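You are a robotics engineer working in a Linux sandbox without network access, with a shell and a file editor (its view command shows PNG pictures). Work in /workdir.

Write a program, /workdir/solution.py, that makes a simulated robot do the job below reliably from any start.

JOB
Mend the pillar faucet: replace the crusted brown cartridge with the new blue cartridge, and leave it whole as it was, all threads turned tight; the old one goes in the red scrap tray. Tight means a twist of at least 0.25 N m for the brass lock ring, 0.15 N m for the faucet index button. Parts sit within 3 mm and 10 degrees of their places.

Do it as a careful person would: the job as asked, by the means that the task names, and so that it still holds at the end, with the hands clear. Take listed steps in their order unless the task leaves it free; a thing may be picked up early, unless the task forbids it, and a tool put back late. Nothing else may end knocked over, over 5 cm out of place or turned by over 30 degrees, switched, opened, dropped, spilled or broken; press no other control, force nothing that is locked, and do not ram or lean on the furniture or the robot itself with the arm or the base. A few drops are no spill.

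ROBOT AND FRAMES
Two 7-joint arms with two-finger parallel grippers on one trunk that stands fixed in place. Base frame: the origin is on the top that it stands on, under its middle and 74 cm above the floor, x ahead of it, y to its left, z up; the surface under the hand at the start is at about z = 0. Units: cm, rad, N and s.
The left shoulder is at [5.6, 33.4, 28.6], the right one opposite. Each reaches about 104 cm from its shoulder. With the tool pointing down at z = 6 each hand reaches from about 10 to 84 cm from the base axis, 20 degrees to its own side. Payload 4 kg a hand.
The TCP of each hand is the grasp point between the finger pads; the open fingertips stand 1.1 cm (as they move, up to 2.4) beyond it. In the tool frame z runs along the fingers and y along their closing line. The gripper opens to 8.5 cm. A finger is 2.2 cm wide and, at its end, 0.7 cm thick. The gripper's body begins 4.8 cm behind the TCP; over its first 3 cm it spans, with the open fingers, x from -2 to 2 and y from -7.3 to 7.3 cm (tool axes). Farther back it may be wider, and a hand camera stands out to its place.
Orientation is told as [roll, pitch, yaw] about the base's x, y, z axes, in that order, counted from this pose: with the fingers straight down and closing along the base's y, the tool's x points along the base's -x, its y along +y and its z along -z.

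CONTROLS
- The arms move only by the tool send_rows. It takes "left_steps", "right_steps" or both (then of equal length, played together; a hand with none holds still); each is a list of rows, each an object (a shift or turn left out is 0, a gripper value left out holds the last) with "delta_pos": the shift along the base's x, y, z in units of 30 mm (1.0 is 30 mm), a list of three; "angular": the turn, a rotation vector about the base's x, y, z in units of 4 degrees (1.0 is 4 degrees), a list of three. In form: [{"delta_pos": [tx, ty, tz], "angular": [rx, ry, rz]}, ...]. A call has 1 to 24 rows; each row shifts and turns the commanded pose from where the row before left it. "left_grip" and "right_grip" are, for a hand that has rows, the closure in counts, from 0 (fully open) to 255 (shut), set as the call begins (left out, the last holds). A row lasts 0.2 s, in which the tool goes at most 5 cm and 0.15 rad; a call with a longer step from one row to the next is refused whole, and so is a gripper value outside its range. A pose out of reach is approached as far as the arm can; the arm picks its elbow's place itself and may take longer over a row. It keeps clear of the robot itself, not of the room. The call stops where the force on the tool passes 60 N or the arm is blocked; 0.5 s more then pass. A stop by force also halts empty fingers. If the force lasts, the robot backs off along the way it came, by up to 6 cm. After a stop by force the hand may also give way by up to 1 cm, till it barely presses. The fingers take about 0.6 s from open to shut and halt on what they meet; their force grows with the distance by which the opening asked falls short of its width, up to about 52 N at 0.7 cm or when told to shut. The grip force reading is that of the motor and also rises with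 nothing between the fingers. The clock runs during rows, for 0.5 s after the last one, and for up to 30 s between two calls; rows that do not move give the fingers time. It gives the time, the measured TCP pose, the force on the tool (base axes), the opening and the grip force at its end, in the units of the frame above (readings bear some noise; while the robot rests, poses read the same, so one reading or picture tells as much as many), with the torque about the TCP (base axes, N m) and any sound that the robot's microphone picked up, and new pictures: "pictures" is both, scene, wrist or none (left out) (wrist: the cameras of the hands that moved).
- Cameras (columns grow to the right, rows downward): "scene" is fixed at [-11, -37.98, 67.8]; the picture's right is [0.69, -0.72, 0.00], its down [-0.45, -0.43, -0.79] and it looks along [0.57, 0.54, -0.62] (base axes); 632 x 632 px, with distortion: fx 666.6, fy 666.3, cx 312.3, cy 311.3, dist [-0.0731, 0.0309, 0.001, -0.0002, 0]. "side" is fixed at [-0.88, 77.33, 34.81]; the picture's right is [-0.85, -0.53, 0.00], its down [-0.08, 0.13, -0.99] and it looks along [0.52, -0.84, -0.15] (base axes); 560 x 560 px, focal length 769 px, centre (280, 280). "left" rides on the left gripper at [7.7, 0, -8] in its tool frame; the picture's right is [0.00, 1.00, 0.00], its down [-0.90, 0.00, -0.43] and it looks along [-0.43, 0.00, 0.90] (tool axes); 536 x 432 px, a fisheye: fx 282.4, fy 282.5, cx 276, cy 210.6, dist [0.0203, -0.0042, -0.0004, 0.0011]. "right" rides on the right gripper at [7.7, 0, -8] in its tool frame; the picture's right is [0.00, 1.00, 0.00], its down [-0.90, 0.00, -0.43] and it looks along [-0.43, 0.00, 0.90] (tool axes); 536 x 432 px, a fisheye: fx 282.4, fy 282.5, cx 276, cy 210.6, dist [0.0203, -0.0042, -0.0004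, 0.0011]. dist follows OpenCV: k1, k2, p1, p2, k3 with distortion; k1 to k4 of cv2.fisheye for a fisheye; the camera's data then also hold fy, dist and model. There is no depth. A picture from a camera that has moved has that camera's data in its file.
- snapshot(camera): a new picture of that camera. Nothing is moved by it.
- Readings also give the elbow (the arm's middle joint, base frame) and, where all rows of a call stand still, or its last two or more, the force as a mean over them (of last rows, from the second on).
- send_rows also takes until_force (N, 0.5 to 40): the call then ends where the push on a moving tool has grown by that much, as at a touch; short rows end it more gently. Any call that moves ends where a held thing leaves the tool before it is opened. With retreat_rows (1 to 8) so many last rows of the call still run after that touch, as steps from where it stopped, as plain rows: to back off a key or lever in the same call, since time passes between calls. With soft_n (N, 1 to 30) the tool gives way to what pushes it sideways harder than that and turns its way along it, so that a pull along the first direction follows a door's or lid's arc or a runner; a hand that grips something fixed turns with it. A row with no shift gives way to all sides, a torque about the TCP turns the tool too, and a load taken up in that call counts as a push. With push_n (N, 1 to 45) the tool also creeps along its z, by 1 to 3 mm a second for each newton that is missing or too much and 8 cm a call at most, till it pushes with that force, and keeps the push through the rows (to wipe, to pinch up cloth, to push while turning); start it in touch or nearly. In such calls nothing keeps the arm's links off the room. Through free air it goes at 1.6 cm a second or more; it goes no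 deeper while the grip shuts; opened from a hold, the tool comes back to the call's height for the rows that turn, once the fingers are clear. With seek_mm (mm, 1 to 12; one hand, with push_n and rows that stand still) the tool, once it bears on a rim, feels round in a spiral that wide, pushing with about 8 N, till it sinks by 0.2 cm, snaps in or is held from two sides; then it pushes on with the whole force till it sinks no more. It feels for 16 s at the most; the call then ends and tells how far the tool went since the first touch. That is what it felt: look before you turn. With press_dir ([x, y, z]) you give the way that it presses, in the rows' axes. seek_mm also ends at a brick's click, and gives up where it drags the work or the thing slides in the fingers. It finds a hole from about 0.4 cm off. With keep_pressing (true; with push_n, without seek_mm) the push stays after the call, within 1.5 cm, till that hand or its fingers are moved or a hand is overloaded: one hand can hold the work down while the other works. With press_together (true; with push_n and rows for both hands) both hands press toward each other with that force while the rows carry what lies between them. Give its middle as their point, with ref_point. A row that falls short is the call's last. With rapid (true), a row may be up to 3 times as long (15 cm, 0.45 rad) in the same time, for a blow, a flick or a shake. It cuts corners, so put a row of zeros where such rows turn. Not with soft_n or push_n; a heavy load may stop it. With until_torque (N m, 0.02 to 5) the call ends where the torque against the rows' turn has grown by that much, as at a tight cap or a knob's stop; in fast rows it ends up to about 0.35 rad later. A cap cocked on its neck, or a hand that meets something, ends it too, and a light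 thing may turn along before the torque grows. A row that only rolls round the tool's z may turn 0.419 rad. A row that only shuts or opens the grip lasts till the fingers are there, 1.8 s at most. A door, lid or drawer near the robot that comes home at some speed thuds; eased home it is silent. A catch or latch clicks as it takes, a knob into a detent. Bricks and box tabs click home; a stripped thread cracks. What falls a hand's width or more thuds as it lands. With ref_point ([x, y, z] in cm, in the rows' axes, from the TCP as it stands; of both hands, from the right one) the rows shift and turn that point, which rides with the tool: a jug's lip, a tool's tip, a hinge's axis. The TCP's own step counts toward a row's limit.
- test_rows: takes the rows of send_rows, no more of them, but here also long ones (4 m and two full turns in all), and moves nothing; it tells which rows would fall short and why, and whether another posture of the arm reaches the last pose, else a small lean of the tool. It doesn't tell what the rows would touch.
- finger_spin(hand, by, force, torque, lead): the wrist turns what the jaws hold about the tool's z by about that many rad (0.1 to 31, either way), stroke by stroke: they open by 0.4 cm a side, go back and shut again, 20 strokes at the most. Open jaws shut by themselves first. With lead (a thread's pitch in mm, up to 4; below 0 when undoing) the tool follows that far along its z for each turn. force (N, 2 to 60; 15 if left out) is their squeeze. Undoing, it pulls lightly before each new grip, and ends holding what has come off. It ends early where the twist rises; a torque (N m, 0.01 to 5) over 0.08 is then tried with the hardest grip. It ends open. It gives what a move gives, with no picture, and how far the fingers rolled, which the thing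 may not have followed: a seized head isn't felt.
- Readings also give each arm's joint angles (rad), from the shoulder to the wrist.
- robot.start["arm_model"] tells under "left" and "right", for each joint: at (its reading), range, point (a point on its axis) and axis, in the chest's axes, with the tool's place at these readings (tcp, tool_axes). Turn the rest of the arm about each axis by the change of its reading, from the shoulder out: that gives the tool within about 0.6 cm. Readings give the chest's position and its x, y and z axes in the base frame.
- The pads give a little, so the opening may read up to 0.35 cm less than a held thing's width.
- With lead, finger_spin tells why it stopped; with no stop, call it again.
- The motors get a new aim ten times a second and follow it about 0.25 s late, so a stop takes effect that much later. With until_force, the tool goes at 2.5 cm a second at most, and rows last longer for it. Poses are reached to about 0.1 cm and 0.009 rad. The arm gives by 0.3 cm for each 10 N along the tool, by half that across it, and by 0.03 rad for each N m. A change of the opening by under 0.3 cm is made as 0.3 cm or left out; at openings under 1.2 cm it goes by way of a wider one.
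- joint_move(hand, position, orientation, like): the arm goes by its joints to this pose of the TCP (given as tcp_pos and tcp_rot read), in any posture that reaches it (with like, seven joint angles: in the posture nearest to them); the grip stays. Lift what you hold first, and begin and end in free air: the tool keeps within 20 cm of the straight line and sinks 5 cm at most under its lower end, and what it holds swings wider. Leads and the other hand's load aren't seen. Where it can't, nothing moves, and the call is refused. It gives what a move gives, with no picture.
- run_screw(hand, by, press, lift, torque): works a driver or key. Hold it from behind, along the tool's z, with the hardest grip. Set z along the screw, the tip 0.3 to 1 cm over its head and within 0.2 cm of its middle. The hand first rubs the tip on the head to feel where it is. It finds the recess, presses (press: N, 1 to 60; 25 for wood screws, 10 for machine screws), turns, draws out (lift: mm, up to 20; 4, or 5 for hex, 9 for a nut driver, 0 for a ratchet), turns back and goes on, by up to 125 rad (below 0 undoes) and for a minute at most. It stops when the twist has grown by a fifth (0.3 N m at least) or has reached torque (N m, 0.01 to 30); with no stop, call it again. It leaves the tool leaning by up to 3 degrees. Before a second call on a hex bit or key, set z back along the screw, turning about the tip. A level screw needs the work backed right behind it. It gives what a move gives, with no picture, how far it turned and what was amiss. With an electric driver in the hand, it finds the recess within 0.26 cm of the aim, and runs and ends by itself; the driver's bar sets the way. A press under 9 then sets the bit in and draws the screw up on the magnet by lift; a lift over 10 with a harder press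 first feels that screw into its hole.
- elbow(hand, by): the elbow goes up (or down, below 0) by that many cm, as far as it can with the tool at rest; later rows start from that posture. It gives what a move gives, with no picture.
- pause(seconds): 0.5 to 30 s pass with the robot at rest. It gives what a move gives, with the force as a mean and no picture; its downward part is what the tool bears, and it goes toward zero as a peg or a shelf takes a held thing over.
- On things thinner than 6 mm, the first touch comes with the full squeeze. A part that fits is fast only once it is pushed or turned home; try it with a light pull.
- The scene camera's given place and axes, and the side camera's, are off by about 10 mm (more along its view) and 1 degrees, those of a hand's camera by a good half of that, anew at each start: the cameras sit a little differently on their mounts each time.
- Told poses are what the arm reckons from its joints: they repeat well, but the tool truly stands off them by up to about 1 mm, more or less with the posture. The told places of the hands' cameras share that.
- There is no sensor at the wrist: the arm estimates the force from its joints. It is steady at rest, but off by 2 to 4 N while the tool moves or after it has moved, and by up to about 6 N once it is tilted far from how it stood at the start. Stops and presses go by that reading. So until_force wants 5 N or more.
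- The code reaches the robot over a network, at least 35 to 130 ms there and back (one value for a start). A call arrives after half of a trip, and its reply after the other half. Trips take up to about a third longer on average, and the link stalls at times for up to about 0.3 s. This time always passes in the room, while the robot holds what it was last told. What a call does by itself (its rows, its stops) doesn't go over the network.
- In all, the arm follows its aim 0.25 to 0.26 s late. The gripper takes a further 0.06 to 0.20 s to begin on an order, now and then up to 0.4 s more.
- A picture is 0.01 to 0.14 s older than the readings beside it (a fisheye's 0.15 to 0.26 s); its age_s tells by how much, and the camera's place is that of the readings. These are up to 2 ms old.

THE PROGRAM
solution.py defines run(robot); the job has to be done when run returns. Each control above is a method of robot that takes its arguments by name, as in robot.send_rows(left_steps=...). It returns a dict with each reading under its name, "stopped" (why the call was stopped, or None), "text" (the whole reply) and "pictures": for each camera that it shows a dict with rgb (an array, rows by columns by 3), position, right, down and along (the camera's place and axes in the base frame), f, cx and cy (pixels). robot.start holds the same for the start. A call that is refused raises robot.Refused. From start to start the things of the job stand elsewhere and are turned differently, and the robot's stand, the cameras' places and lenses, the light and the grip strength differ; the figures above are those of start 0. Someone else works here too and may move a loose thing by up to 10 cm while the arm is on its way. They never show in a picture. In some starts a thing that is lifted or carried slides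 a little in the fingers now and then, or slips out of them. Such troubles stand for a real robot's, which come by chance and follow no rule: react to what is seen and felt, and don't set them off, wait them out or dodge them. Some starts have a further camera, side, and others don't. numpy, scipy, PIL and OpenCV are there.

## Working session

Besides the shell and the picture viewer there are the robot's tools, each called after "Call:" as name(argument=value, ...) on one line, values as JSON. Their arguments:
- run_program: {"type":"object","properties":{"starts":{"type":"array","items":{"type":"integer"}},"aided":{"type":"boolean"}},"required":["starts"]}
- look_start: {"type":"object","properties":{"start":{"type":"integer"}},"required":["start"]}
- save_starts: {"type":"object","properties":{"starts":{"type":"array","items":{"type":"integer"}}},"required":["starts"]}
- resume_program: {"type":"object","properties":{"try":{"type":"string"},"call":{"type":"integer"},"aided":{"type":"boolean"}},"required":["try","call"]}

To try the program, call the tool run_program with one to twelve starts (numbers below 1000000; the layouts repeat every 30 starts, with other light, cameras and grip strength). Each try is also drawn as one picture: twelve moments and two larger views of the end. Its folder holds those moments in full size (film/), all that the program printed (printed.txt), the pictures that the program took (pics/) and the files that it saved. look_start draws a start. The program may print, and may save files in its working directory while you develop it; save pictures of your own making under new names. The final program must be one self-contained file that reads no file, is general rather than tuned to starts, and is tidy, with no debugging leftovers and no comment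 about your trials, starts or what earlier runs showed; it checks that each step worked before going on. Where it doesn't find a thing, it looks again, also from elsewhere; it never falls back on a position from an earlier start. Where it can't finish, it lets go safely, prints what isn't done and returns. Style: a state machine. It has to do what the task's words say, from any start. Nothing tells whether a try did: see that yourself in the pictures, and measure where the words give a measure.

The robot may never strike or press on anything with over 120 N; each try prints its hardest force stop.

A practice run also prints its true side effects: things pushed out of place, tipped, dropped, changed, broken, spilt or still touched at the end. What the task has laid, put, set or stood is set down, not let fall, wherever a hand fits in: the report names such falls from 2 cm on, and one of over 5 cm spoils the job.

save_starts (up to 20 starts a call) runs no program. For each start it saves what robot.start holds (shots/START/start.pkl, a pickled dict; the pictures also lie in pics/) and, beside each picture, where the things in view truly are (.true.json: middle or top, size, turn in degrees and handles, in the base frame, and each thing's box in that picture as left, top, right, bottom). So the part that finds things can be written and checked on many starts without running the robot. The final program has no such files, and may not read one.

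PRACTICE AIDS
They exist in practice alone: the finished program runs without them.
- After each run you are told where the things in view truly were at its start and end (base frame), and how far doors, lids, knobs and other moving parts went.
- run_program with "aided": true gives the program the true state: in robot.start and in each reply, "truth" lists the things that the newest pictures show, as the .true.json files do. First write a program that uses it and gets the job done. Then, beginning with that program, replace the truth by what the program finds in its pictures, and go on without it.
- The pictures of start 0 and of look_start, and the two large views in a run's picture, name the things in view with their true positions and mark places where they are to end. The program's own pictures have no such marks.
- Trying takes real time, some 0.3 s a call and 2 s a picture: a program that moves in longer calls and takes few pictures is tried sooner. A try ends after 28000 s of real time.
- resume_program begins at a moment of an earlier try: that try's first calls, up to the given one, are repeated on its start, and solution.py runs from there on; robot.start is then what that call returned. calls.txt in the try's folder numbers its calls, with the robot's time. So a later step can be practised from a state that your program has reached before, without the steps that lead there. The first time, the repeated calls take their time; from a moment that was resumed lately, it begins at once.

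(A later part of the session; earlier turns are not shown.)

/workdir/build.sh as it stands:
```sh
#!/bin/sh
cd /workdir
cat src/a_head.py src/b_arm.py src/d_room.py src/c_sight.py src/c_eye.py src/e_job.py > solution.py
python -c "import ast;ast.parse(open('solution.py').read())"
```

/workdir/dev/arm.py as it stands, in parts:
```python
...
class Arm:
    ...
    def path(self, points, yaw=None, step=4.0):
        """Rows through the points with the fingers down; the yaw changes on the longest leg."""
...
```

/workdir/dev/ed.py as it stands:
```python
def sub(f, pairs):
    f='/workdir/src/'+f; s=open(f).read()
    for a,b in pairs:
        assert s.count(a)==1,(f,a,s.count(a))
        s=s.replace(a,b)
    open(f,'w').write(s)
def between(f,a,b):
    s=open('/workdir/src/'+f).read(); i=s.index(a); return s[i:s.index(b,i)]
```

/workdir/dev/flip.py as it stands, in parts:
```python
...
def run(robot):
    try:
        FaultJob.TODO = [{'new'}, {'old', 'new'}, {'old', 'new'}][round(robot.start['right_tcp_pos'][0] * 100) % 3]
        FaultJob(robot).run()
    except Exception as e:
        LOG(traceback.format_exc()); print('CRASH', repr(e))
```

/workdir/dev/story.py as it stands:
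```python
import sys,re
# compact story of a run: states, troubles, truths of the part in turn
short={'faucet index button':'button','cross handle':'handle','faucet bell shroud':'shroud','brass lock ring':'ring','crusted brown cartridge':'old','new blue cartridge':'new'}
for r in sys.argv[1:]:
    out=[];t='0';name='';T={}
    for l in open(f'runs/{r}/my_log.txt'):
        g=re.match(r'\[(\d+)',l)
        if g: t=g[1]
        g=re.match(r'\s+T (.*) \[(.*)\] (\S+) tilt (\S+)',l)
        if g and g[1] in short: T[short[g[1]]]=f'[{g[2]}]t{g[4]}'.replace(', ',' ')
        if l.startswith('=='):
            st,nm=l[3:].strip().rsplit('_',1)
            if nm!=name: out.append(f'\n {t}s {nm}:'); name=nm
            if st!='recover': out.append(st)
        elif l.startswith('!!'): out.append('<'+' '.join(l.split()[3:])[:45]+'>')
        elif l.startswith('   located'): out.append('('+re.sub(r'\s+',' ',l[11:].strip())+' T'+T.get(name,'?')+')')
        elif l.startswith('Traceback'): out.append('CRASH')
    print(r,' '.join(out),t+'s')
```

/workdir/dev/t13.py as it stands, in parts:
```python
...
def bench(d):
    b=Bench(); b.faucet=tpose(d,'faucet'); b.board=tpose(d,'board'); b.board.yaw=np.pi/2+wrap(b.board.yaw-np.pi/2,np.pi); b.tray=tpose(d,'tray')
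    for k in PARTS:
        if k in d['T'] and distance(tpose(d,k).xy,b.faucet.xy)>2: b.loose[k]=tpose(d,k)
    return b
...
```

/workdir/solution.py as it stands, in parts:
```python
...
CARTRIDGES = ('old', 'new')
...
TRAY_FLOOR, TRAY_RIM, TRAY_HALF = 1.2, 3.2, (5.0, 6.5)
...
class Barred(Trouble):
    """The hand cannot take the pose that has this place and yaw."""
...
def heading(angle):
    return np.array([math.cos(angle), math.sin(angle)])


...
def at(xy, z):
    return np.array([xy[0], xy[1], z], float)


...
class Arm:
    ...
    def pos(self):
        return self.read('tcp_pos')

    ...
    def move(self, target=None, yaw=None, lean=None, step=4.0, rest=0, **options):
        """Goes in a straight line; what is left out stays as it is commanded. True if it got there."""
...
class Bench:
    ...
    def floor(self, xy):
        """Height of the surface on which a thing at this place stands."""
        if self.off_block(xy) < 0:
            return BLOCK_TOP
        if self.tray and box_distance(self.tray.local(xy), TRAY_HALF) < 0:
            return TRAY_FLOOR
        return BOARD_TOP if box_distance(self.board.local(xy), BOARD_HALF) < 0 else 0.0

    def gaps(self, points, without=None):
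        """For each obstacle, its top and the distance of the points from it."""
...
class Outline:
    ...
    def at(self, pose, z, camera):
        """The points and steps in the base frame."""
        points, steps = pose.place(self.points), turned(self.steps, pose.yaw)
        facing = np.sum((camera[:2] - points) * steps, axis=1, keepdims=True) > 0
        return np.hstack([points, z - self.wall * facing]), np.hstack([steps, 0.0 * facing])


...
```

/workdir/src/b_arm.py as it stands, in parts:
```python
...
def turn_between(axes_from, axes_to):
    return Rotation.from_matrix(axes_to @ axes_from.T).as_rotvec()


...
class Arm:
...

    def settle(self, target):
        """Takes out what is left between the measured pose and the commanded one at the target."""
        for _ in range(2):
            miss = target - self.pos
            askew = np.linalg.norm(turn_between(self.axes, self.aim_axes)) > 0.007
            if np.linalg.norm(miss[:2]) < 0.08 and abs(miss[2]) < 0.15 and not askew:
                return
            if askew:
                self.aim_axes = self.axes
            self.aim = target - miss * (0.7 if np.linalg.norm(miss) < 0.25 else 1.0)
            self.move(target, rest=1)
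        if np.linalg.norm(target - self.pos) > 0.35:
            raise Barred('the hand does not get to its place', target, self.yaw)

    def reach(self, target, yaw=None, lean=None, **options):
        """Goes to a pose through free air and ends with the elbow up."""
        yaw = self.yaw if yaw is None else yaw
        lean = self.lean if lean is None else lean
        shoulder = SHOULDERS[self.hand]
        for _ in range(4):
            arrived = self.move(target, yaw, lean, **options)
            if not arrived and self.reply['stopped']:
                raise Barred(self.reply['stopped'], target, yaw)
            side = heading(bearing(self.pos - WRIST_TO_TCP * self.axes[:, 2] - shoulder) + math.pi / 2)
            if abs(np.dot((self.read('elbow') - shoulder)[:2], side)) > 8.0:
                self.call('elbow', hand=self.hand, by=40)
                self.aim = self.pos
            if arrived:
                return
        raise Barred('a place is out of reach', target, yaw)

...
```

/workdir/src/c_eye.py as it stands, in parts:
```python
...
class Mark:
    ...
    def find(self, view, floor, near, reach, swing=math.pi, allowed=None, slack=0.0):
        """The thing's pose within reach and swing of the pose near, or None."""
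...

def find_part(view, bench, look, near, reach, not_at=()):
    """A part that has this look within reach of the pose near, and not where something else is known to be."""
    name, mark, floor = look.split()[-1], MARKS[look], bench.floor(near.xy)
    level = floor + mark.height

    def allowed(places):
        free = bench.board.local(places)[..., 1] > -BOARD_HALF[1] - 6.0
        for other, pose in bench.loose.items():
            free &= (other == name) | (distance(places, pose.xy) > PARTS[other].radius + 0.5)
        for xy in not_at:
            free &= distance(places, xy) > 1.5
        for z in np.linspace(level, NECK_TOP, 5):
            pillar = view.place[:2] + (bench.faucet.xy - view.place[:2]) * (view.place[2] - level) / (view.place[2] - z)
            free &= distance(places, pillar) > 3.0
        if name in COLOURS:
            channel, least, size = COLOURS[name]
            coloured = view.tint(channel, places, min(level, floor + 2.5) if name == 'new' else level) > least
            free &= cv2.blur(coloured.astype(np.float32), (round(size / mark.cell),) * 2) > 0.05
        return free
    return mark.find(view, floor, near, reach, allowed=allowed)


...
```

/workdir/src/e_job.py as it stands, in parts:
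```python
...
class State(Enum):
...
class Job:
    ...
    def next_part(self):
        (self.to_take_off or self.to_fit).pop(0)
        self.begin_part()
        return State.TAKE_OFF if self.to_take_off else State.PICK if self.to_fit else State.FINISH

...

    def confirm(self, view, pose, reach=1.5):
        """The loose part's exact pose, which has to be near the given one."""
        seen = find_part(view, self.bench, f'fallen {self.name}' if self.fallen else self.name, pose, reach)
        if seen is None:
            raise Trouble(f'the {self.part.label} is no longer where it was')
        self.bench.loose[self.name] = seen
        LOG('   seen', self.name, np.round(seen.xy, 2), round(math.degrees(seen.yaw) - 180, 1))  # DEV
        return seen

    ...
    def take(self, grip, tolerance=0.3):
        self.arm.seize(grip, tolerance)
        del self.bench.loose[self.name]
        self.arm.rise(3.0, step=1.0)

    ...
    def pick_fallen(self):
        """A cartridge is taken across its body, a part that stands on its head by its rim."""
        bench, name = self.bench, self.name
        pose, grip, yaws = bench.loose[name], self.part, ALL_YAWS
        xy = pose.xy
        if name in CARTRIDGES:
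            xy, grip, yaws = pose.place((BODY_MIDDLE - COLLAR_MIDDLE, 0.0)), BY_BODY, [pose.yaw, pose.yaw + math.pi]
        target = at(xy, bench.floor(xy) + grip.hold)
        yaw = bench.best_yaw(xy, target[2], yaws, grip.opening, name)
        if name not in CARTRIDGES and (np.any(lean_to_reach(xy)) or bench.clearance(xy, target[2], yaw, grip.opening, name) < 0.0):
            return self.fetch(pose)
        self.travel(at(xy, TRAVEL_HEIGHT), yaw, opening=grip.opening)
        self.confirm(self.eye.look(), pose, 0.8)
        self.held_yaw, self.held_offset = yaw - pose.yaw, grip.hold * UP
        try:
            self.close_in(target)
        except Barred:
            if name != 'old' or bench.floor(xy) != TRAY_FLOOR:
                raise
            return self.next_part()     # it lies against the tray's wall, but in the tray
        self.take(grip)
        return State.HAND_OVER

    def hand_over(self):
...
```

Call:
run_program(starts=[8,3], aided=true)

```text
start 8: the program ran to its end; ended at 918 s after 578 calls; force stops 0; side effects: none; picture: runs/030_start8/film.png
truly, at the start (base frame, cm): pillar faucet on its stone block middle [31.2, 15.7, 5.4], turned -111.0 degrees; new blue cartridge middle [16.3, 22.9, 4.8], turned -153.0 degrees; cross handle middle [30.4, 13.8, 12.8], turned -111.0 degrees; faucet bell shroud middle [30.4, 13.8, 10.3], turned -111.0 degrees; faucet index button middle [30.4, 13.8, 14.4], turned -111.0 degrees; red scrap tray top [25.4, -2.2, 1.2], turned -89.0 degrees; faucet leaflet middle [54.5, 12.2, 13.3], turned -88.0 degrees; red scrap tray middle [25.4, -2.2, 2.0], turned -89.0 degrees; left sliding door middle [75.0, 17.0, 29.5], slid to 51.9 (shut 0.0, open 51.9); grey work board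 middle [28.7, 14.9, 0.4], turned -89.0 degrees
truly, at the end (base frame, cm): pillar faucet on its stone block middle [31.2, 15.6, 5.4], turned -111.0 degrees; new blue cartridge middle [24.0, 18.6, 2.3], turned 174.0 degrees; cross handle middle [23.1, 29.3, 1.7], turned -135.0 degrees; brass lock ring middle [19.3, 13.1, 1.7], turned -87.0 degrees; faucet bell shroud middle [37.4, -2.5, 2.3], turned -120.0 degrees; faucet index button middle [38.4, 4.5, 1.5], turned -57.0 degrees; crusted brown cartridge middle [25.5, -2.1, 5.2], turned -90.0 degrees; red scrap tray top [25.4, -2.2, 1.2], turned -89.0 degrees; grey work board middle [28.7, 14.9, 0.4], turned -89.0 degrees; red scrap tray middle [25.4, -2.2, 2.0], turned -89.0 degrees; faucet leaflet middle [54.5, 12.2, 13.3], turned -88.0 degrees
truly, parts that move: left sliding door slides from 0 (shut) to 519 (open) mm: 519 at the start, 519 to 519 on the way, 519 at the end
!! PUT_AWAY old a place is out of reach
!! PICK_FALLEN new the fingers do not get round the new car
!! PICK_FALLEN new the hand does not get to its place
!! PICK_FALLEN new the hand does not get to its place
!! PICK_FALLEN new the fingers do not get round the new car
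!! PICK_FALLEN new the fingers do not get round the new car
!! PICK_FALLEN new the hand does not get to its place
!! PICK_FALLEN new the fingers do not get round the new car
!! PICK_FALLEN new the hand does not get to its place
Stopped because the hand does not get to its place. Not done: fit the new cartridge, fit the lock ring, fit the bell shroud, fit the cross handle, fit the index button.

start 3: the program ran to its end; ended at 772 s after 494 calls; force stops 0; side effects: none; picture: runs/030_start3/film.png
truly, at the start (base frame, cm): pillar faucet on its stone block middle [32.9, 11.3, 5.4], turned -115.0 degrees; new blue cartridge middle [23.4, 26.8, 4.8], turned 47.0 degrees; cross handle middle [32.0, 9.5, 12.8], turned -115.0 degrees; faucet bell shroud middle [32.0, 9.5, 10.3], turned -115.0 degrees; faucet index button middle [32.0, 9.5, 14.4], turned -115.0 degrees; red scrap tray top [26.5, -4.9, 1.2], turned -95.0 degrees; faucet leaflet middle [61.2, 15.4, 13.3], turned -88.0 degrees; grey work board middle [31.5, 11.8, 0.4], turned -95.0 degrees; red scrap tray middle [26.5, -4.9, 2.0], turned -95.0 degrees; left sliding door middle [80.0, 17.0, 29.5], slid to 51.9 (shut 0.0, open 51.9)
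truly, at the end (base frame, cm): pillar faucet on its stone block middle [32.9, 11.3, 5.4], turned -115.0 degrees; new blue cartridge middle [23.4, 26.8, 4.8], turned 47.0 degrees; cross handle middle [38.6, -3.5, 1.7], turned -75.0 degrees; brass lock ring middle [37.9, -11.3, 1.7], turned -113.0 degrees; faucet bell shroud middle [35.3, 25.1, 2.3], turned 176.0 degrees; faucet index button middle [22.1, 14.3, 1.5], turned -88.0 degrees; crusted brown cartridge middle [42.0, 21.3, 4.8], turned -78.0 degrees; red scrap tray top [26.6, -4.9, 1.2], turned -95.0 degrees; faucet leaflet middle [61.2, 15.4, 13.3], turned -88.0 degrees; grey work board middle [31.5, 11.8, 0.4], turned -95.0 degrees; left sliding door middle [80.0, 17.0, 29.5], slid to 51.9 (shut 0.0, open 51.9); red scrap tray middle [26.6, -4.9, 2.0], turned -95.0 degrees
truly, parts that move: left sliding door slides from 0 (shut) to 519 (open) mm: 519 at the start, 519 to 519 on the way, 519 at the end
!! PICK old the old cartridge is no longer where it 
!! PICK old the old cartridge is no longer where it 
!! PICK old the old cartridge is no longer where it 
!! PICK old the old cartridge is no longer where it 
!! PICK old the old cartridge is no longer where it 
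!! PICK old the old cartridge is no longer where it 
!! PICK old the old cartridge is no longer where it 
Stopped because the old cartridge is no longer where it was. Not done: take off the old cartridge, fit the new cartridge, fit the lock ring, fit the bell shroud, fit the cross handle, fit the index button.
```

```bash
cd /workdir; python dev/story.py 030_start8 030_start3 | cut -c1-700; awk '/== put_away_old/{c++} c==1' runs/030_start8/my_log.txt | grep -v "find\|label" | cut -c1-200 | head -14; echo ....; awk '/== pick_fallen_new/{c++} c==1||c==2' runs/030_start8/my_log.txt | grep -v "find\|label" | cut -c1-200 | grep -v "n=3 d=.0.0 0.0 0.0" | awk '/== locate/{s=1} /== pick_fallen/{s=0} !s' | head -40
```

```text
030_start8 
 0s button: survey take_off put_away 
 136s handle: take_off put_away 
 168s shroud: take_off put_away 
 209s ring: take_off put_away 
 309s old: take_off put_away <a place is out of reach> put_away 
 394s new: pick place <test drop> locate (fallen new [24.04 17.87] -95 T[24.1 18.5 2.3]t90) pick_fallen <the fingers do not get round the new cartridg> locate (fallen new [24.04 17.98] -95 T[24.1 18.5 2.3]t90) pick_fallen <the hand does not get to its place> locate (fallen new [24.04 17.94] -95 T[24.1 18.5 2.3]t90) pick_fallen <the hand does not get to its place> locate (fallen new [24.04 17.94] -95 T[24.1 18.5 2.3]t90) pick_fallen <the fingers do not get round the new cartridg> locate (fallen new [24.04 17.98] -95 T[24.1 18.5 2.3]t90) pick_fallen <the fingers do not get round the new cartridg> locate (fallen new [24.04 17.98] -95 T[24.1 18.5 2.3]t90) pick_fallen <the hand does not get to it
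030_start3 
 0s button: survey take_off put_away 
 124s handle: take_off put_away 
 156s shroud: take_off put_away 
 197s ring: take_off put_away 
 299s old: take_off put_away <test drop> locate (fallen old [42.68 17.45] -86 T[42.6 17.8 2.3]t90) pick_fallen hand_over stand_up locate (old [41.9 21.37] 210 T[42.0 21.3 4.8]t0) pick <the old cartridge is no longer where it was> locate (old [41.92 21.39] 210 T[42.0 21.3 4.8]t0) pick <the old cartridge is no longer where it was> locate (old [41.9 21.39] 210 T[42.0 21.3 4.8]t0) pick <the old cartridge is no longer where it was> locate (old [41.94 21.41] 210 T[42.0 21.3 4.8]t0) pick <the old cartridge is no longer where it was> locate (old [41.9 21.38] 210 T[42.0 21.3 4.8]t0) pick <the old cartridge is no longer where it was> locate (old [41.9 21.4] 210 T[42.0 21.3 4.8]t0) pick <the old cartri
== put_away_old
[342.1] r n=15 d=[-11.14 -11.4 -0.0] w=-1.08 o=None: p=[19.76 2.52 19.62] rot=[0.023 0.775 -1.531] F=[1.3 1.9 0.0] Tz=0.08 w=2.08 gf=39.8 j7=1.213 e=[26 -39 65]
     | right hand out of reach, approached as far as the arm can: row 15 (row 15: joint 4 at its end (1 is at the shoulder); short by 0.5 cm and 0.035 rad)
[345.8] r elbow: p=[19.76 2.51 19.59] rot=[0.025 0.775 -1.529] F=[0.3 -0.1 -0.2] Tz=0.0 w=2.08 gf=39.3 j7=-0.194 e=[19 -35 69]
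[346.6] r n=1 d=[-0.39 -0.34 -0.09] w=-0.02 o=None: p=[19.77 2.51 19.59] rot=[0.024 0.775 -1.53] F=[0.3 0.0 0.1] Tz=0.01 w=2.08 gf=40.4 j7=-0.192 e=[19 -35 69]
     | right hand out of reach, approached as far as the arm can: row 1 (row 1: joint 4 at its end (1 is at the shoulder); short by 0.5 cm and 0.035 rad)
[347.7] r elbow: p=[19.77 2.5 19.58] rot=[0.024 0.775 -1.53] F=[0.4 1.5 0.6] Tz=0.04 w=2.08 gf=39.7 j7=-0.323 e=[17 -34 69]
[348.5] r n=1 d=[-0.4 -0.33 -0.08] w=-0.02 o=None: p=[19.77 2.51 19.58] rot=[0.024 0.775 -1.53] F=[0.2 1.5 0.5] Tz=0.03 w=2.08 gf=39.8 j7=-0.323 e=[17 -34 69]
     | right hand out of reach, approached as far as the arm can: row 1 (row 1: joint 4 at its end (1 is at the shoulder); short by 0.5 cm and 0.035 rad)
[349.4] r elbow: p=[19.77 2.51 19.58] rot=[0.024 0.775 -1.53] F=[0.3 1.5 0.4] Tz=0.03 w=2.08 gf=40.3 j7=-0.323 e=[17 -34 69]
[350.2] r n=1 d=[-0.4 -0.34 -0.08] w=-0.02 o=None: p=[19.76 2.51 19.69] rot=[0.016 0.78 -1.536] F=[0.3 -0.1 -0.7] Tz=0.08 w=2.08 gf=39.9 j7=-0.23 e=[19 -36 69]
     | right hand out of reach, approached as far as the arm can: row 1 (row 1: joint 4 at its end (1 is at the shoulder); short by 0.5 cm and 0.035 rad)
[351.0] r elbow: p=[19.77 2.49 19.67] rot=[0.016 0.78 -1.536] F=[-0.2 0.4 -0.7] Tz=0.03 w=2.08 gf=40.4 j7=-0.23 e=[19 -35 69]
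!! PUT_AWAY old a place is out of reach
....
== pick_fallen_new
[522.4] r n=15 d=[0.22 2.49 0.0] w=2.01 o=4.8: p=[24.08 20.36 19.45] rot=[0.0 -0.005 -1.66] F=[-1.5 0.9 2.3] Tz=0.05 w=4.75 gf=0.0 j7=0.201 e=[16 -8 61]
   look 36
   seen new [24.04 17.72] -275.1
[524.5] r n=1 d=[0.0 -0.0 0.0] w=-0.00 o=None: p=[24.09 20.36 19.45] rot=[0.0 -0.005 -1.663] F=[-1.2 0.9 2.2] Tz=0.05 w=4.75 gf=0.0 j7=0.199 e=[16 -8 61]
[529.9] r n=24 d=[0.0 0.0 -11.84] w=0.00 o=None: p=[24.1 20.41 7.67] rot=[0.0 -0.005 -1.663] F=[-1.1 -0.2 1.6] Tz=0.08 w=4.75 gf=0.1 j7=0.202 e=[17 -4 57]
[531.7] r n=6 d=[0.0 0.0 -2.96] w=0.00 o=None: p=[24.15 20.42 5.09] rot=[0.005 -0.003 -1.665] F=[-1.7 -2.0 7.8] Tz=0.06 w=4.81 gf=1.2 j7=0.195 e=[18 -3 56]
[532.6] r n=2 d=[0.11 -0.06 -0.39] w=0.01 o=None: p=[24.53 20.42 4.97] rot=[0.005 -0.002 -1.661] F=[-1.4 -1.4 11.0] Tz=-0.06 w=4.89 gf=2.5 j7=0.202 e=[18 -3 56]
[533.6] r n=2 d=[-0.27 -0.06 -0.27] w=0.00 o=None: p=[24.38 20.4 4.96] rot=[0.016 0.002 -1.658] F=[0.9 -2.3 14.7] Tz=-0.05 w=4.91 gf=4.2 j7=0.195 e=[18 -3 56]
[535.0] r n=4 d=[0.0 0.0 -1.2] w=0.00 o=None: p=[24.7 20.41 4.85] rot=[0.026 0.002 -1.66] F=[-1.5 0.6 4.5] Tz=-0.13 w=4.81 gf=0.1 j7=0.188 e=[17 -3 56]
     | stopped in row 4 (right hand): the force on the tool changed by as much as was asked; the commanded pose now lies on the row's line, as far along as t
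!! PICK_FALLEN new the fingers do not get round the new cartridge
== recover_new
   look 37
[537.0] r n=1 d=[0.0 0.0 0.0] w=0.00 o=4.8: p=[24.94 20.33 5.01] rot=[0.033 0.0 -1.663] F=[-0.7 -1.0 5.9] Tz=-0.08 w=4.81 gf=1.2 j7=0.183 e=[17 -3 56]
[539.6] r n=10 d=[0.0 0.0 14.65] w=0.00 o=None: p=[24.73 20.37 19.46] rot=[0.002 0.0 -1.663] F=[-1.9 0.4 1.3] Tz=0.03 w=4.75 gf=0.1 j7=0.211 e=[16 -8 61]
== pick_fallen_new
[572.7] r n=2 d=[4.63 -3.09 0.04] w=0.00 o=None: p=[28.67 14.82 19.54] rot=[-0.005 -0.004 2.62] F=[-2.1 1.8 1.8] Tz=-0.04 w=2.97 gf=0.0 j7=-1.593 e=[16 -11 63]
[575.5] r n=5 d=[0.0 0.0 0.0] w=2.01 o=None: p=[28.57 14.8 19.51] rot=[0.0 0.002 -1.658] F=[-1.0 0.7 1.4] Tz=0.0 w=2.97 gf=0.0 j7=-0.344 e=[37 -16 51]
[578.4] r elbow: p=[28.54 14.83 19.48] rot=[-0.002 -0.002 -1.658] F=[-1.0 1.4 2.2] Tz=-0.12 w=2.97 gf=0.0 j7=0.229 e=[20 -13 63]
[580.1] r n=2 d=[-4.28 5.64 0.02] w=-0.00 o=4.8: p=[24.36 20.41 19.52] rot=[-0.002 -0.002 -1.658] F=[-1.9 0.8 1.7] Tz=0.07 w=4.75 gf=0.0 j7=0.124 e=[19 -9 60]
   look 43
   seen new [24.04 17.68] -275.1
[582.3] r n=1 d=[0.0 0.0 0.0] w=0.00 o=None: p=[24.36 20.42 19.52] rot=[-0.002 -0.002 -1.658] F=[-1.9 0.7 1.7] Tz=0.06 w=4.75 gf=0.1 j7=0.124 e=[19 -9 60]
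[587.6] r n=24 d=[0.0 0.0 -11.84] w=0.00 o=None: p=[24.42 20.44 7.77] rot=[-0.002 -0.002 -1.658] F=[-1.6 0.0 3.7] Tz=0.08 w=4.75 gf=0.1 j7=0.094 e=[20 -5 57]
[589.4] r n=6 d=[0.0 0.0 -2.96] w=0.00 o=None: p=[24.41 20.46 5.1] rot=[0.002 0.0 -1.658] F=[-4.0 -0.6 6.5] Tz=-0.03 w=4.75 gf=0.2 j7=0.084 e=[21 -4 55]
[590.4] r n=2 d=[-0.15 0.01 -0.4] w=0.00 o=None: p=[24.46 20.46 5.05] rot=[0.011 0.0 -1.66] F=[-2.2 -2.9 12.1] Tz=-0.07 w=4.81 gf=2.4 j7=0.075 e=[21 -4 55]
[591.4] r n=2 d=[-0.2 0.01 -0.35] w=0.00 o=None: p=[24.4 20.47 5.06] rot=[0.004 0.0 -1.662] F=[-1.1 -4.2 16.9] Tz=-0.07 w=4.83 gf=3.7 j7=0.08 e=[21 -4 55]
!! PICK_FALLEN new the hand does not get to its place
== recover_new
   look 44
[593.4] r n=1 d=[0.0 0.0 0.0] w=0.00 o=4.8: p=[24.41 20.48 5.06] rot=[0.004 0.0 -1.662] F=[-1.0 -4.0 16.2] Tz=-0.09 w=4.83 gf=3.4 j7=0.079 e=[21 -4 55]
[596.8] r n=10 d=[0.0 0.0 14.8] w=-0.00 o=None: p=[23.99 20.47 18.81] rot=[-0.016 -0.002 -1.655] F=[0.4 0.6 1.5] Tz=-0.04 w=4.75 gf=0.1 j7=0.124 e=[19 -9 60]
```

```bash
cd /workdir && awk '/== pick_old/{c++} c==1' runs/030_start3/my_log.txt | cut -c1-200 | head -24; grep "T crusted" runs/030_start3/my_log.txt
```

```text
== pick_old
[500.6] r n=24 d=[0.1 -0.03 0.01] w=3.25 o=4.0: p=[41.81 21.42 19.47] rot=[0.0 0.002 -1.198] F=[-2.3 -1.3 1.4] Tz=-0.05 w=4.01 gf=0.1 j7=0.894 e=[27 -6 53]
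[502.2] r n=5 d=[0.02 -0.01 0.0] w=0.68 o=4.0: p=[41.81 21.41 19.46] rot=[-0.003 0.003 -0.52] F=[0.1 -0.4 1.0] Tz=0.07 w=4.01 gf=0.0 j7=1.531 e=[28 -7 53]
[503.4] r n=3 d=[0.0 0.0 0.0] w=0.00 o=None: p=[41.83 21.39 19.5] rot=[-0.003 0.003 -0.523] F=[0.3 -0.6 0.5] Tz=0.05 w=4.01 gf=0.0 j7=1.527 e=[28 -7 53]
   look 34
     find tray [26.64 -3.85] 1.36 fit 0.67 
     find new [11.41 14.93] 0.0 fit 0.00 NO
     find old [41.8  21.47] 3.67 fit 0.56 
   seen old [41.8  21.47] 30.0
[504.4] r n=1 d=[-0.1 0.1 0.0] w=-0.00 o=4.0: p=[41.73 21.5 19.51] rot=[-0.003 0.003 -0.523] F=[0.3 0.0 -0.3] Tz=0.07 w=4.01 gf=0.0 j7=1.525 e=[28 -7 53]
[507.8] r n=14 d=[0.0 0.0 -6.8] w=-0.00 o=None: p=[41.72 21.53 12.57] rot=[-0.003 0.003 -0.523] F=[-0.6 0.1 1.0] Tz=0.26 w=3.96 gf=0.1 j7=1.504 e=[29 -6 51]
[508.9] r n=3 d=[0.0 0.0 0.0] w=0.00 o=None: p=[41.7 21.54 12.61] rot=[-0.003 0.003 -0.523] F=[-0.7 0.1 1.1] Tz=0.26 w=3.96 gf=0.0 j7=1.504 e=[29 -6 51]
   look 35
     find old [41.8  21.47] 3.67 fit 0.44 NO
!! PICK old the old cartridge is no longer where it was
== recover_old
[510.3] r n=3 d=[0.0 0.0 0.0] w=0.00 o=None: p=[41.7 21.53 12.6] rot=[-0.003 0.003 -0.523] F=[-0.7 0.1 1.1] Tz=0.27 w=3.96 gf=0.1 j7=1.504 e=[29 -6 51]
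   look 36
[511.1] r n=1 d=[0.0 0.0 0.0] w=0.00 o=4.0: p=[41.7 21.53 12.6] rot=[-0.003 0.003 -0.523] F=[-0.7 0.2 1.1] Tz=0.27 w=3.96 gf=0.2 j7=1.504 e=[29 -6 51]
[512.9] r n=5 d=[0.0 0.0 6.8] w=-0.00 o=None: p=[41.68 21.51 19.44] rot=[-0.003 0.003 -0.523] F=[-0.8 0.4 -0.4] Tz=-0.06 w=4.01 gf=0.1 j7=1.524 e=[28 -7 53]
== locate_old
[513.7] r n=1 d=[0.0 0.0 0.0] w=-0.00 o=4.0: p=[41.7 21.51 19.4] rot=[-0.003 0.003 -0.523] F=[-0.9 0.4 -0.3] Tz=-0.05 w=4.01 gf=0.2 j7=1.524 e=[28 -7 53]
[514.9] r n=3 d=[0.0 0.0 0.0] w=0.00 o=None: p=[41.7 21.51 19.41] rot=[-0.003 0.003 -0.523] F=[-0.8 0.4 -0.3] Tz=-0.05 w=4.01 gf=0.1 j7=1.524 e=[28 -7 53]
   look 37
     T crusted brown cartridge [32.0, 9.5, 10.7] -115.0 tilt 0
     T crusted brown cartridge [42.6, 17.8, 2.3] -176.0 tilt 90
     T crusted brown cartridge [37.1, 2.0, 31.7] 0.0 tilt 90
     T crusted brown cartridge [42.0, 21.3, 4.8] -78.0 tilt 0
```

```bash
cd /workdir && python - <<'E'
import sys; sys.path.insert(0,'dev')
from ed import *
sub('c_eye.py',[("def find_part(view, bench, look, near, reach, not_at=()):","def find_part(view, bench, look, near, reach, not_at=(), slack=0.0):"),
("    return mark.find(view, floor, near, reach, allowed=allowed)","    return mark.find(view, floor, near, reach, allowed=allowed, slack=slack)")])
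sub('e_job.py',[("""    def confirm(self, view, pose, reach=1.5):
        \"\"\"The loose part's exact pose, which has to be near the given one.\"\"\"
        seen = find_part(view, self.bench, f'fallen {self.name}' if self.fallen else self.name, pose, reach)
""","""    def confirm(self, view, pose, reach=1.5):
        \"\"\"The loose part's exact pose, which has to be near the given one. The nearer, the less of it need show.\"\"\"
        look = f'fallen {self.name}' if self.fallen else self.name
        seen = find_part(view, self.bench, look, pose, reach) or find_part(view, self.bench, look, pose, 0.6, slack=0.15)
"""),
("""            if name != 'old' or bench.floor(xy) != TRAY_FLOOR:
                raise
            return self.next_part()     # it lies against the tray's wall, but in the tray
        self.take(grip)
        return State.HAND_OVER
""","""            if name == 'old' and bench.floor(xy) == TRAY_FLOOR:
                return self.next_part()     # it lies against the tray's wall, but in the tray
            if name in CARTRIDGES:
                self.roll_clear(xy)
            raise
        self.take(grip)
        return State.HAND_OVER

    def roll_clear(self, xy):
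        \"\"\"A finger that has come down on the block or the tray pushes the lying cartridge away from it.\"\"\"
        arm = self.arm
        ways = [side * heading(arm.yaw + math.pi / 2) for side in (-1, 1)]
        way = max(ways, key=lambda way: min(gap for _, gap in self.bench.gaps(xy + 4.0 * way, self.name)))
        arm.move(at(arm.aim, arm.pos[2] + 0.25))
        arm.move(arm.aim + at(3.0 * way, 0.0), step=0.3, until_force=12.0)
""")])
E
./build.sh && cat dev/flip.py >> solution.py && sed -i "s/\[{'new'}, {'old', 'new'}, {'old', 'new'}\]/[{'new'}, {'new'}, {'old', 'new'}]/" solution.py && tail -8 solution.py
```

```text
def run(robot):
    try:
        FaultJob.TODO = [{'new'}, {'new'}, {'old', 'new'}][round(robot.start['right_tcp_pos'][0] * 100) % 3]
        FaultJob(robot).run()
    except Exception as e:
        LOG(traceback.format_exc()); print('CRASH', repr(e))
```

```bash
cd /workdir && python - <<'E'
import sys; sys.path.insert(0,'dev')
from ed import *
old=between('b_arm.py',"    def settle(self, target):","    def reach(")
print(old)
sub('b_arm.py',[(old,'''    def settle(self, target):
        """Takes out what is left between the measured pose and the commanded one; the aim then counts as the target."""
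        for _ in range(2):
            miss = target - self.pos
            askew = np.linalg.norm(turn_between(self.axes, self.aim_axes)) > 0.007
            if np.linalg.norm(miss[:2]) < 0.08 and abs(miss[2]) < 0.15 and not askew:
                break
            if askew:
                self.aim_axes = self.axes
            self.move(self.aim + miss * (0.7 if np.linalg.norm(miss) < 0.25 else 1.0), rest=1)
        if np.linalg.norm(target - self.pos) > 0.35:
            raise Barred('the hand does not get to its place', target, self.yaw)
        self.aim = np.array(target)

''')])
E
./build.sh && cat dev/flip.py >> solution.py && sed -i "s/\[{'new'}, {'old', 'new'}, {'old', 'new'}\]/[{'new'}, {'new'}, {'old', 'new'}]/" solution.py
```

```text
    def settle(self, target):
        """Takes out what is left between the measured pose and the commanded one at the target."""
        for _ in range(2):
            miss = target - self.pos
            askew = np.linalg.norm(turn_between(self.axes, self.aim_axes)) > 0.007
            if np.linalg.norm(miss[:2]) < 0.08 and abs(miss[2]) < 0.15 and not askew:
                return
            if askew:
                self.aim_axes = self.axes
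            self.aim = target - miss * (0.7 if np.linalg.norm(miss) < 0.25 else 1.0)
            self.move(target, rest=1)
        if np.linalg.norm(target - self.pos) > 0.35:
            raise Barred('the hand does not get to its place', target, self.yaw)
```

Call:
run_program(starts=[8,3], aided=true)

```text
start 8: the program ran to its end; ended at 708 s after 408 calls; force stops 0; side effects: none; picture: runs/031_start8/film.png
truly, at the start (base frame, cm): pillar faucet on its stone block middle [31.2, 15.7, 5.4], turned -111.0 degrees; new blue cartridge middle [16.3, 22.9, 4.8], turned -153.0 degrees; cross handle middle [30.4, 13.8, 12.8], turned -111.0 degrees; faucet bell shroud middle [30.4, 13.8, 10.3], turned -111.0 degrees; faucet index button middle [30.4, 13.8, 14.4], turned -111.0 degrees; red scrap tray top [25.4, -2.2, 1.2], turned -89.0 degrees; faucet leaflet middle [54.5, 12.2, 13.3], turned -88.0 degrees; red scrap tray middle [25.4, -2.2, 2.0], turned -89.0 degrees; left sliding door middle [75.0, 17.0, 29.5], slid to 51.9 (shut 0.0, open 51.9); grey work board middle [28.7, 14.9, 0.4], turned -89.0 degrees
truly, at the end (base frame, cm): pillar faucet on its stone block middle [31.2, 15.6, 5.4], turned -111.0 degrees; new blue cartridge middle [30.5, 13.8, 10.8], turned -111.0 degrees; cross handle middle [23.1, 29.2, 1.7], turned -135.0 degrees; brass lock ring middle [19.2, 13.0, 1.7], turned -90.0 degrees; faucet bell shroud middle [38.5, -3.5, 2.3], turned -91.0 degrees; faucet index button middle [38.4, 4.4, 1.5], turned -56.0 degrees; crusted brown cartridge middle [25.4, -2.1, 5.2], turned -120.0 degrees; red scrap tray top [25.4, -2.1, 1.2], turned -89.0 degrees; grey work board middle [28.8, 14.9, 0.4], turned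 -89.0 degrees; red scrap tray middle [25.4, -2.1, 2.0], turned -89.0 degrees; faucet leaflet middle [54.5, 12.2, 13.3], turned -88.0 degrees
truly, parts that move: left sliding door slides from 0 (shut) to 519 (open) mm: 519 at the start, 519 to 519 on the way, 519 at the end

start 3: the program ran to its end; ended at 887 s after 516 calls; force stops 0; side effects: none; picture: runs/031_start3/film.png
truly, at the start (base frame, cm): pillar faucet on its stone block middle [32.9, 11.3, 5.4], turned -115.0 degrees; new blue cartridge middle [23.4, 26.8, 4.8], turned 47.0 degrees; cross handle middle [32.0, 9.5, 12.8], turned -115.0 degrees; faucet bell shroud middle [32.0, 9.5, 10.3], turned -115.0 degrees; faucet index button middle [32.0, 9.5, 14.4], turned -115.0 degrees; red scrap tray top [26.5, -4.9, 1.2], turned -95.0 degrees; faucet leaflet middle [61.2, 15.4, 13.3], turned -88.0 degrees; grey work board middle [31.5, 11.8, 0.4], turned -95.0 degrees; red scrap tray middle [26.5, -4.9, 2.0], turned -95.0 degrees; left sliding door middle [80.0, 17.0, 29.5], slid to 51.9 (shut 0.0, open 51.9)
truly, at the end (base frame, cm): pillar faucet on its stone block middle [32.8, 11.1, 5.4], turned -115.0 degrees; new blue cartridge middle [32.0, 9.3, 10.7], turned -115.0 degrees; cross handle middle [38.5, -3.4, 1.7], turned -75.0 degrees; brass lock ring middle [37.8, -11.3, 1.7], turned -117.0 degrees; faucet bell shroud middle [35.2, 25.1, 2.3], turned -179.0 degrees; faucet index button middle [23.3, 16.1, 1.5], turned -87.0 degrees; crusted brown cartridge middle [26.6, -4.6, 5.2], turned -82.0 degrees; red scrap tray top [26.6, -4.8, 1.2], turned -95.0 degrees; grey work board middle [31.5, 11.8, 0.4], turned -95.0 degrees; red scrap tray middle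 [26.6, -4.8, 2.0], turned -95.0 degrees; faucet leaflet middle [61.2, 15.4, 13.3], turned -88.0 degrees
truly, parts that move: left sliding door slides from 0 (shut) to 519 (open) mm: 519 at the start, 519 to 519 on the way, 519 at the end
```

```bash
cd /workdir; python dev/story.py 031_start8 031_start3 | cut -c1-600; cat dev/stats.py; python dev/stats.py runs/031_*
```

```text
031_start8 
 0s button: survey take_off put_away 
 136s handle: take_off put_away 
 169s shroud: take_off put_away 
 209s ring: take_off put_away 
 308s old: take_off put_away 
 351s new: pick place <test drop> locate (fallen new [21.42 17.78] -86 T[21.4 18.3 2.5]t90) pick_fallen hand_over stand_up locate (new [19.33 7.26] 90 T[19.3 7.3 4.8]t0) pick place fasten 708s
031_start3 
 0s button: survey take_off put_away 
 124s handle: take_off put_away 
 156s shroud: take_off put_away 
 197s ring: take_off put_away 
 296s old: take_off put_away <test drop> locate (fallen old [42.56 17.6 ] -88 T[42.5 17.9 2.3]t90) pick_fallen hand_over stand_up locate (old [41.82 21.39] 210 T[41.9 21.3 4.8]t0) pick put_away 
 536s new: pick place <test drop> locate (fallen new [28. 22.93] 0 T[27.7 22.9 2.3]t90) pick_fallen hand_over stand_up locate (new [42.68 21.85] 210 T[42.7 21.8 4.8]t0) pick place fasten 887s
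import sys,re,glob
for r in sorted(sys.argv[1:],key=lambda r:(r.split('_')[0],int(r.split('start')[1]))):
    L=open(r+'/my_log.txt').read().split('\n'); st=''; pull={}; tw={}; pr={}; rs={}; gf=0; push={}
    for l in L:
        if l.startswith('=='): st=l[3:]
        g=re.search(r'F=\[\S+ \S+ (\S+)\].* gf=(\S+)',l)
        if g:
            f=float(g[1]); gf=max(gf,float(g[2]))
            if st.startswith('take_off'): pull[st[9:]]=max(pull.get(st[9:],0),-f)
            if st.startswith(('fasten','place')): k=st.split('_')[1]; push[k]=max(push.get(k,0),f)
        g=re.match(r'\s+(twist|proud|rests) (\w+) (\S+)',l)
        if g: {'twist':tw,'proud':pr,'rests':rs}[g[1]][g[2]]=float(g[3])
    f=lambda d,ks,n=2:' '.join(f'{d[k]:.{n}f}' if k in d else '-' for k in ks.split())
    print(r[5:].replace('_start','/').ljust(10),f'g{gf:.0f} pull',f(pull,'handle shroud old',0),'| push',f(push,'shroud',0),'| rest',f(rs,'new ring shroud handle button'),'| proud',f(pr,'new ring shroud handle button'),'| tw',f(tw,'ring button'),'|',sum('snap' in l for l in L),'crack'*any('crack' in l for l in L),'thud'*any('thud' in l for l in L))
031/3      g45 pull 3 15 13 | push - | rest 0.07 - - - - | proud 0.10 - - - - | tw - - | 0  
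031/8      g41 pull 0 12 14 | push - | rest 0.06 - - - - | proud 0.13 - - - - | tw - - | 0  
```

```bash
cd /workdir && ./build.sh && rm -rf dev/src_031 && cp -r src dev/src_031 && tail -3 solution.py
```

```text
        LOG(traceback.format_exc()); print('CRASH', repr(e))  # DEV
    return  # DEV
    Job(robot).run()
```

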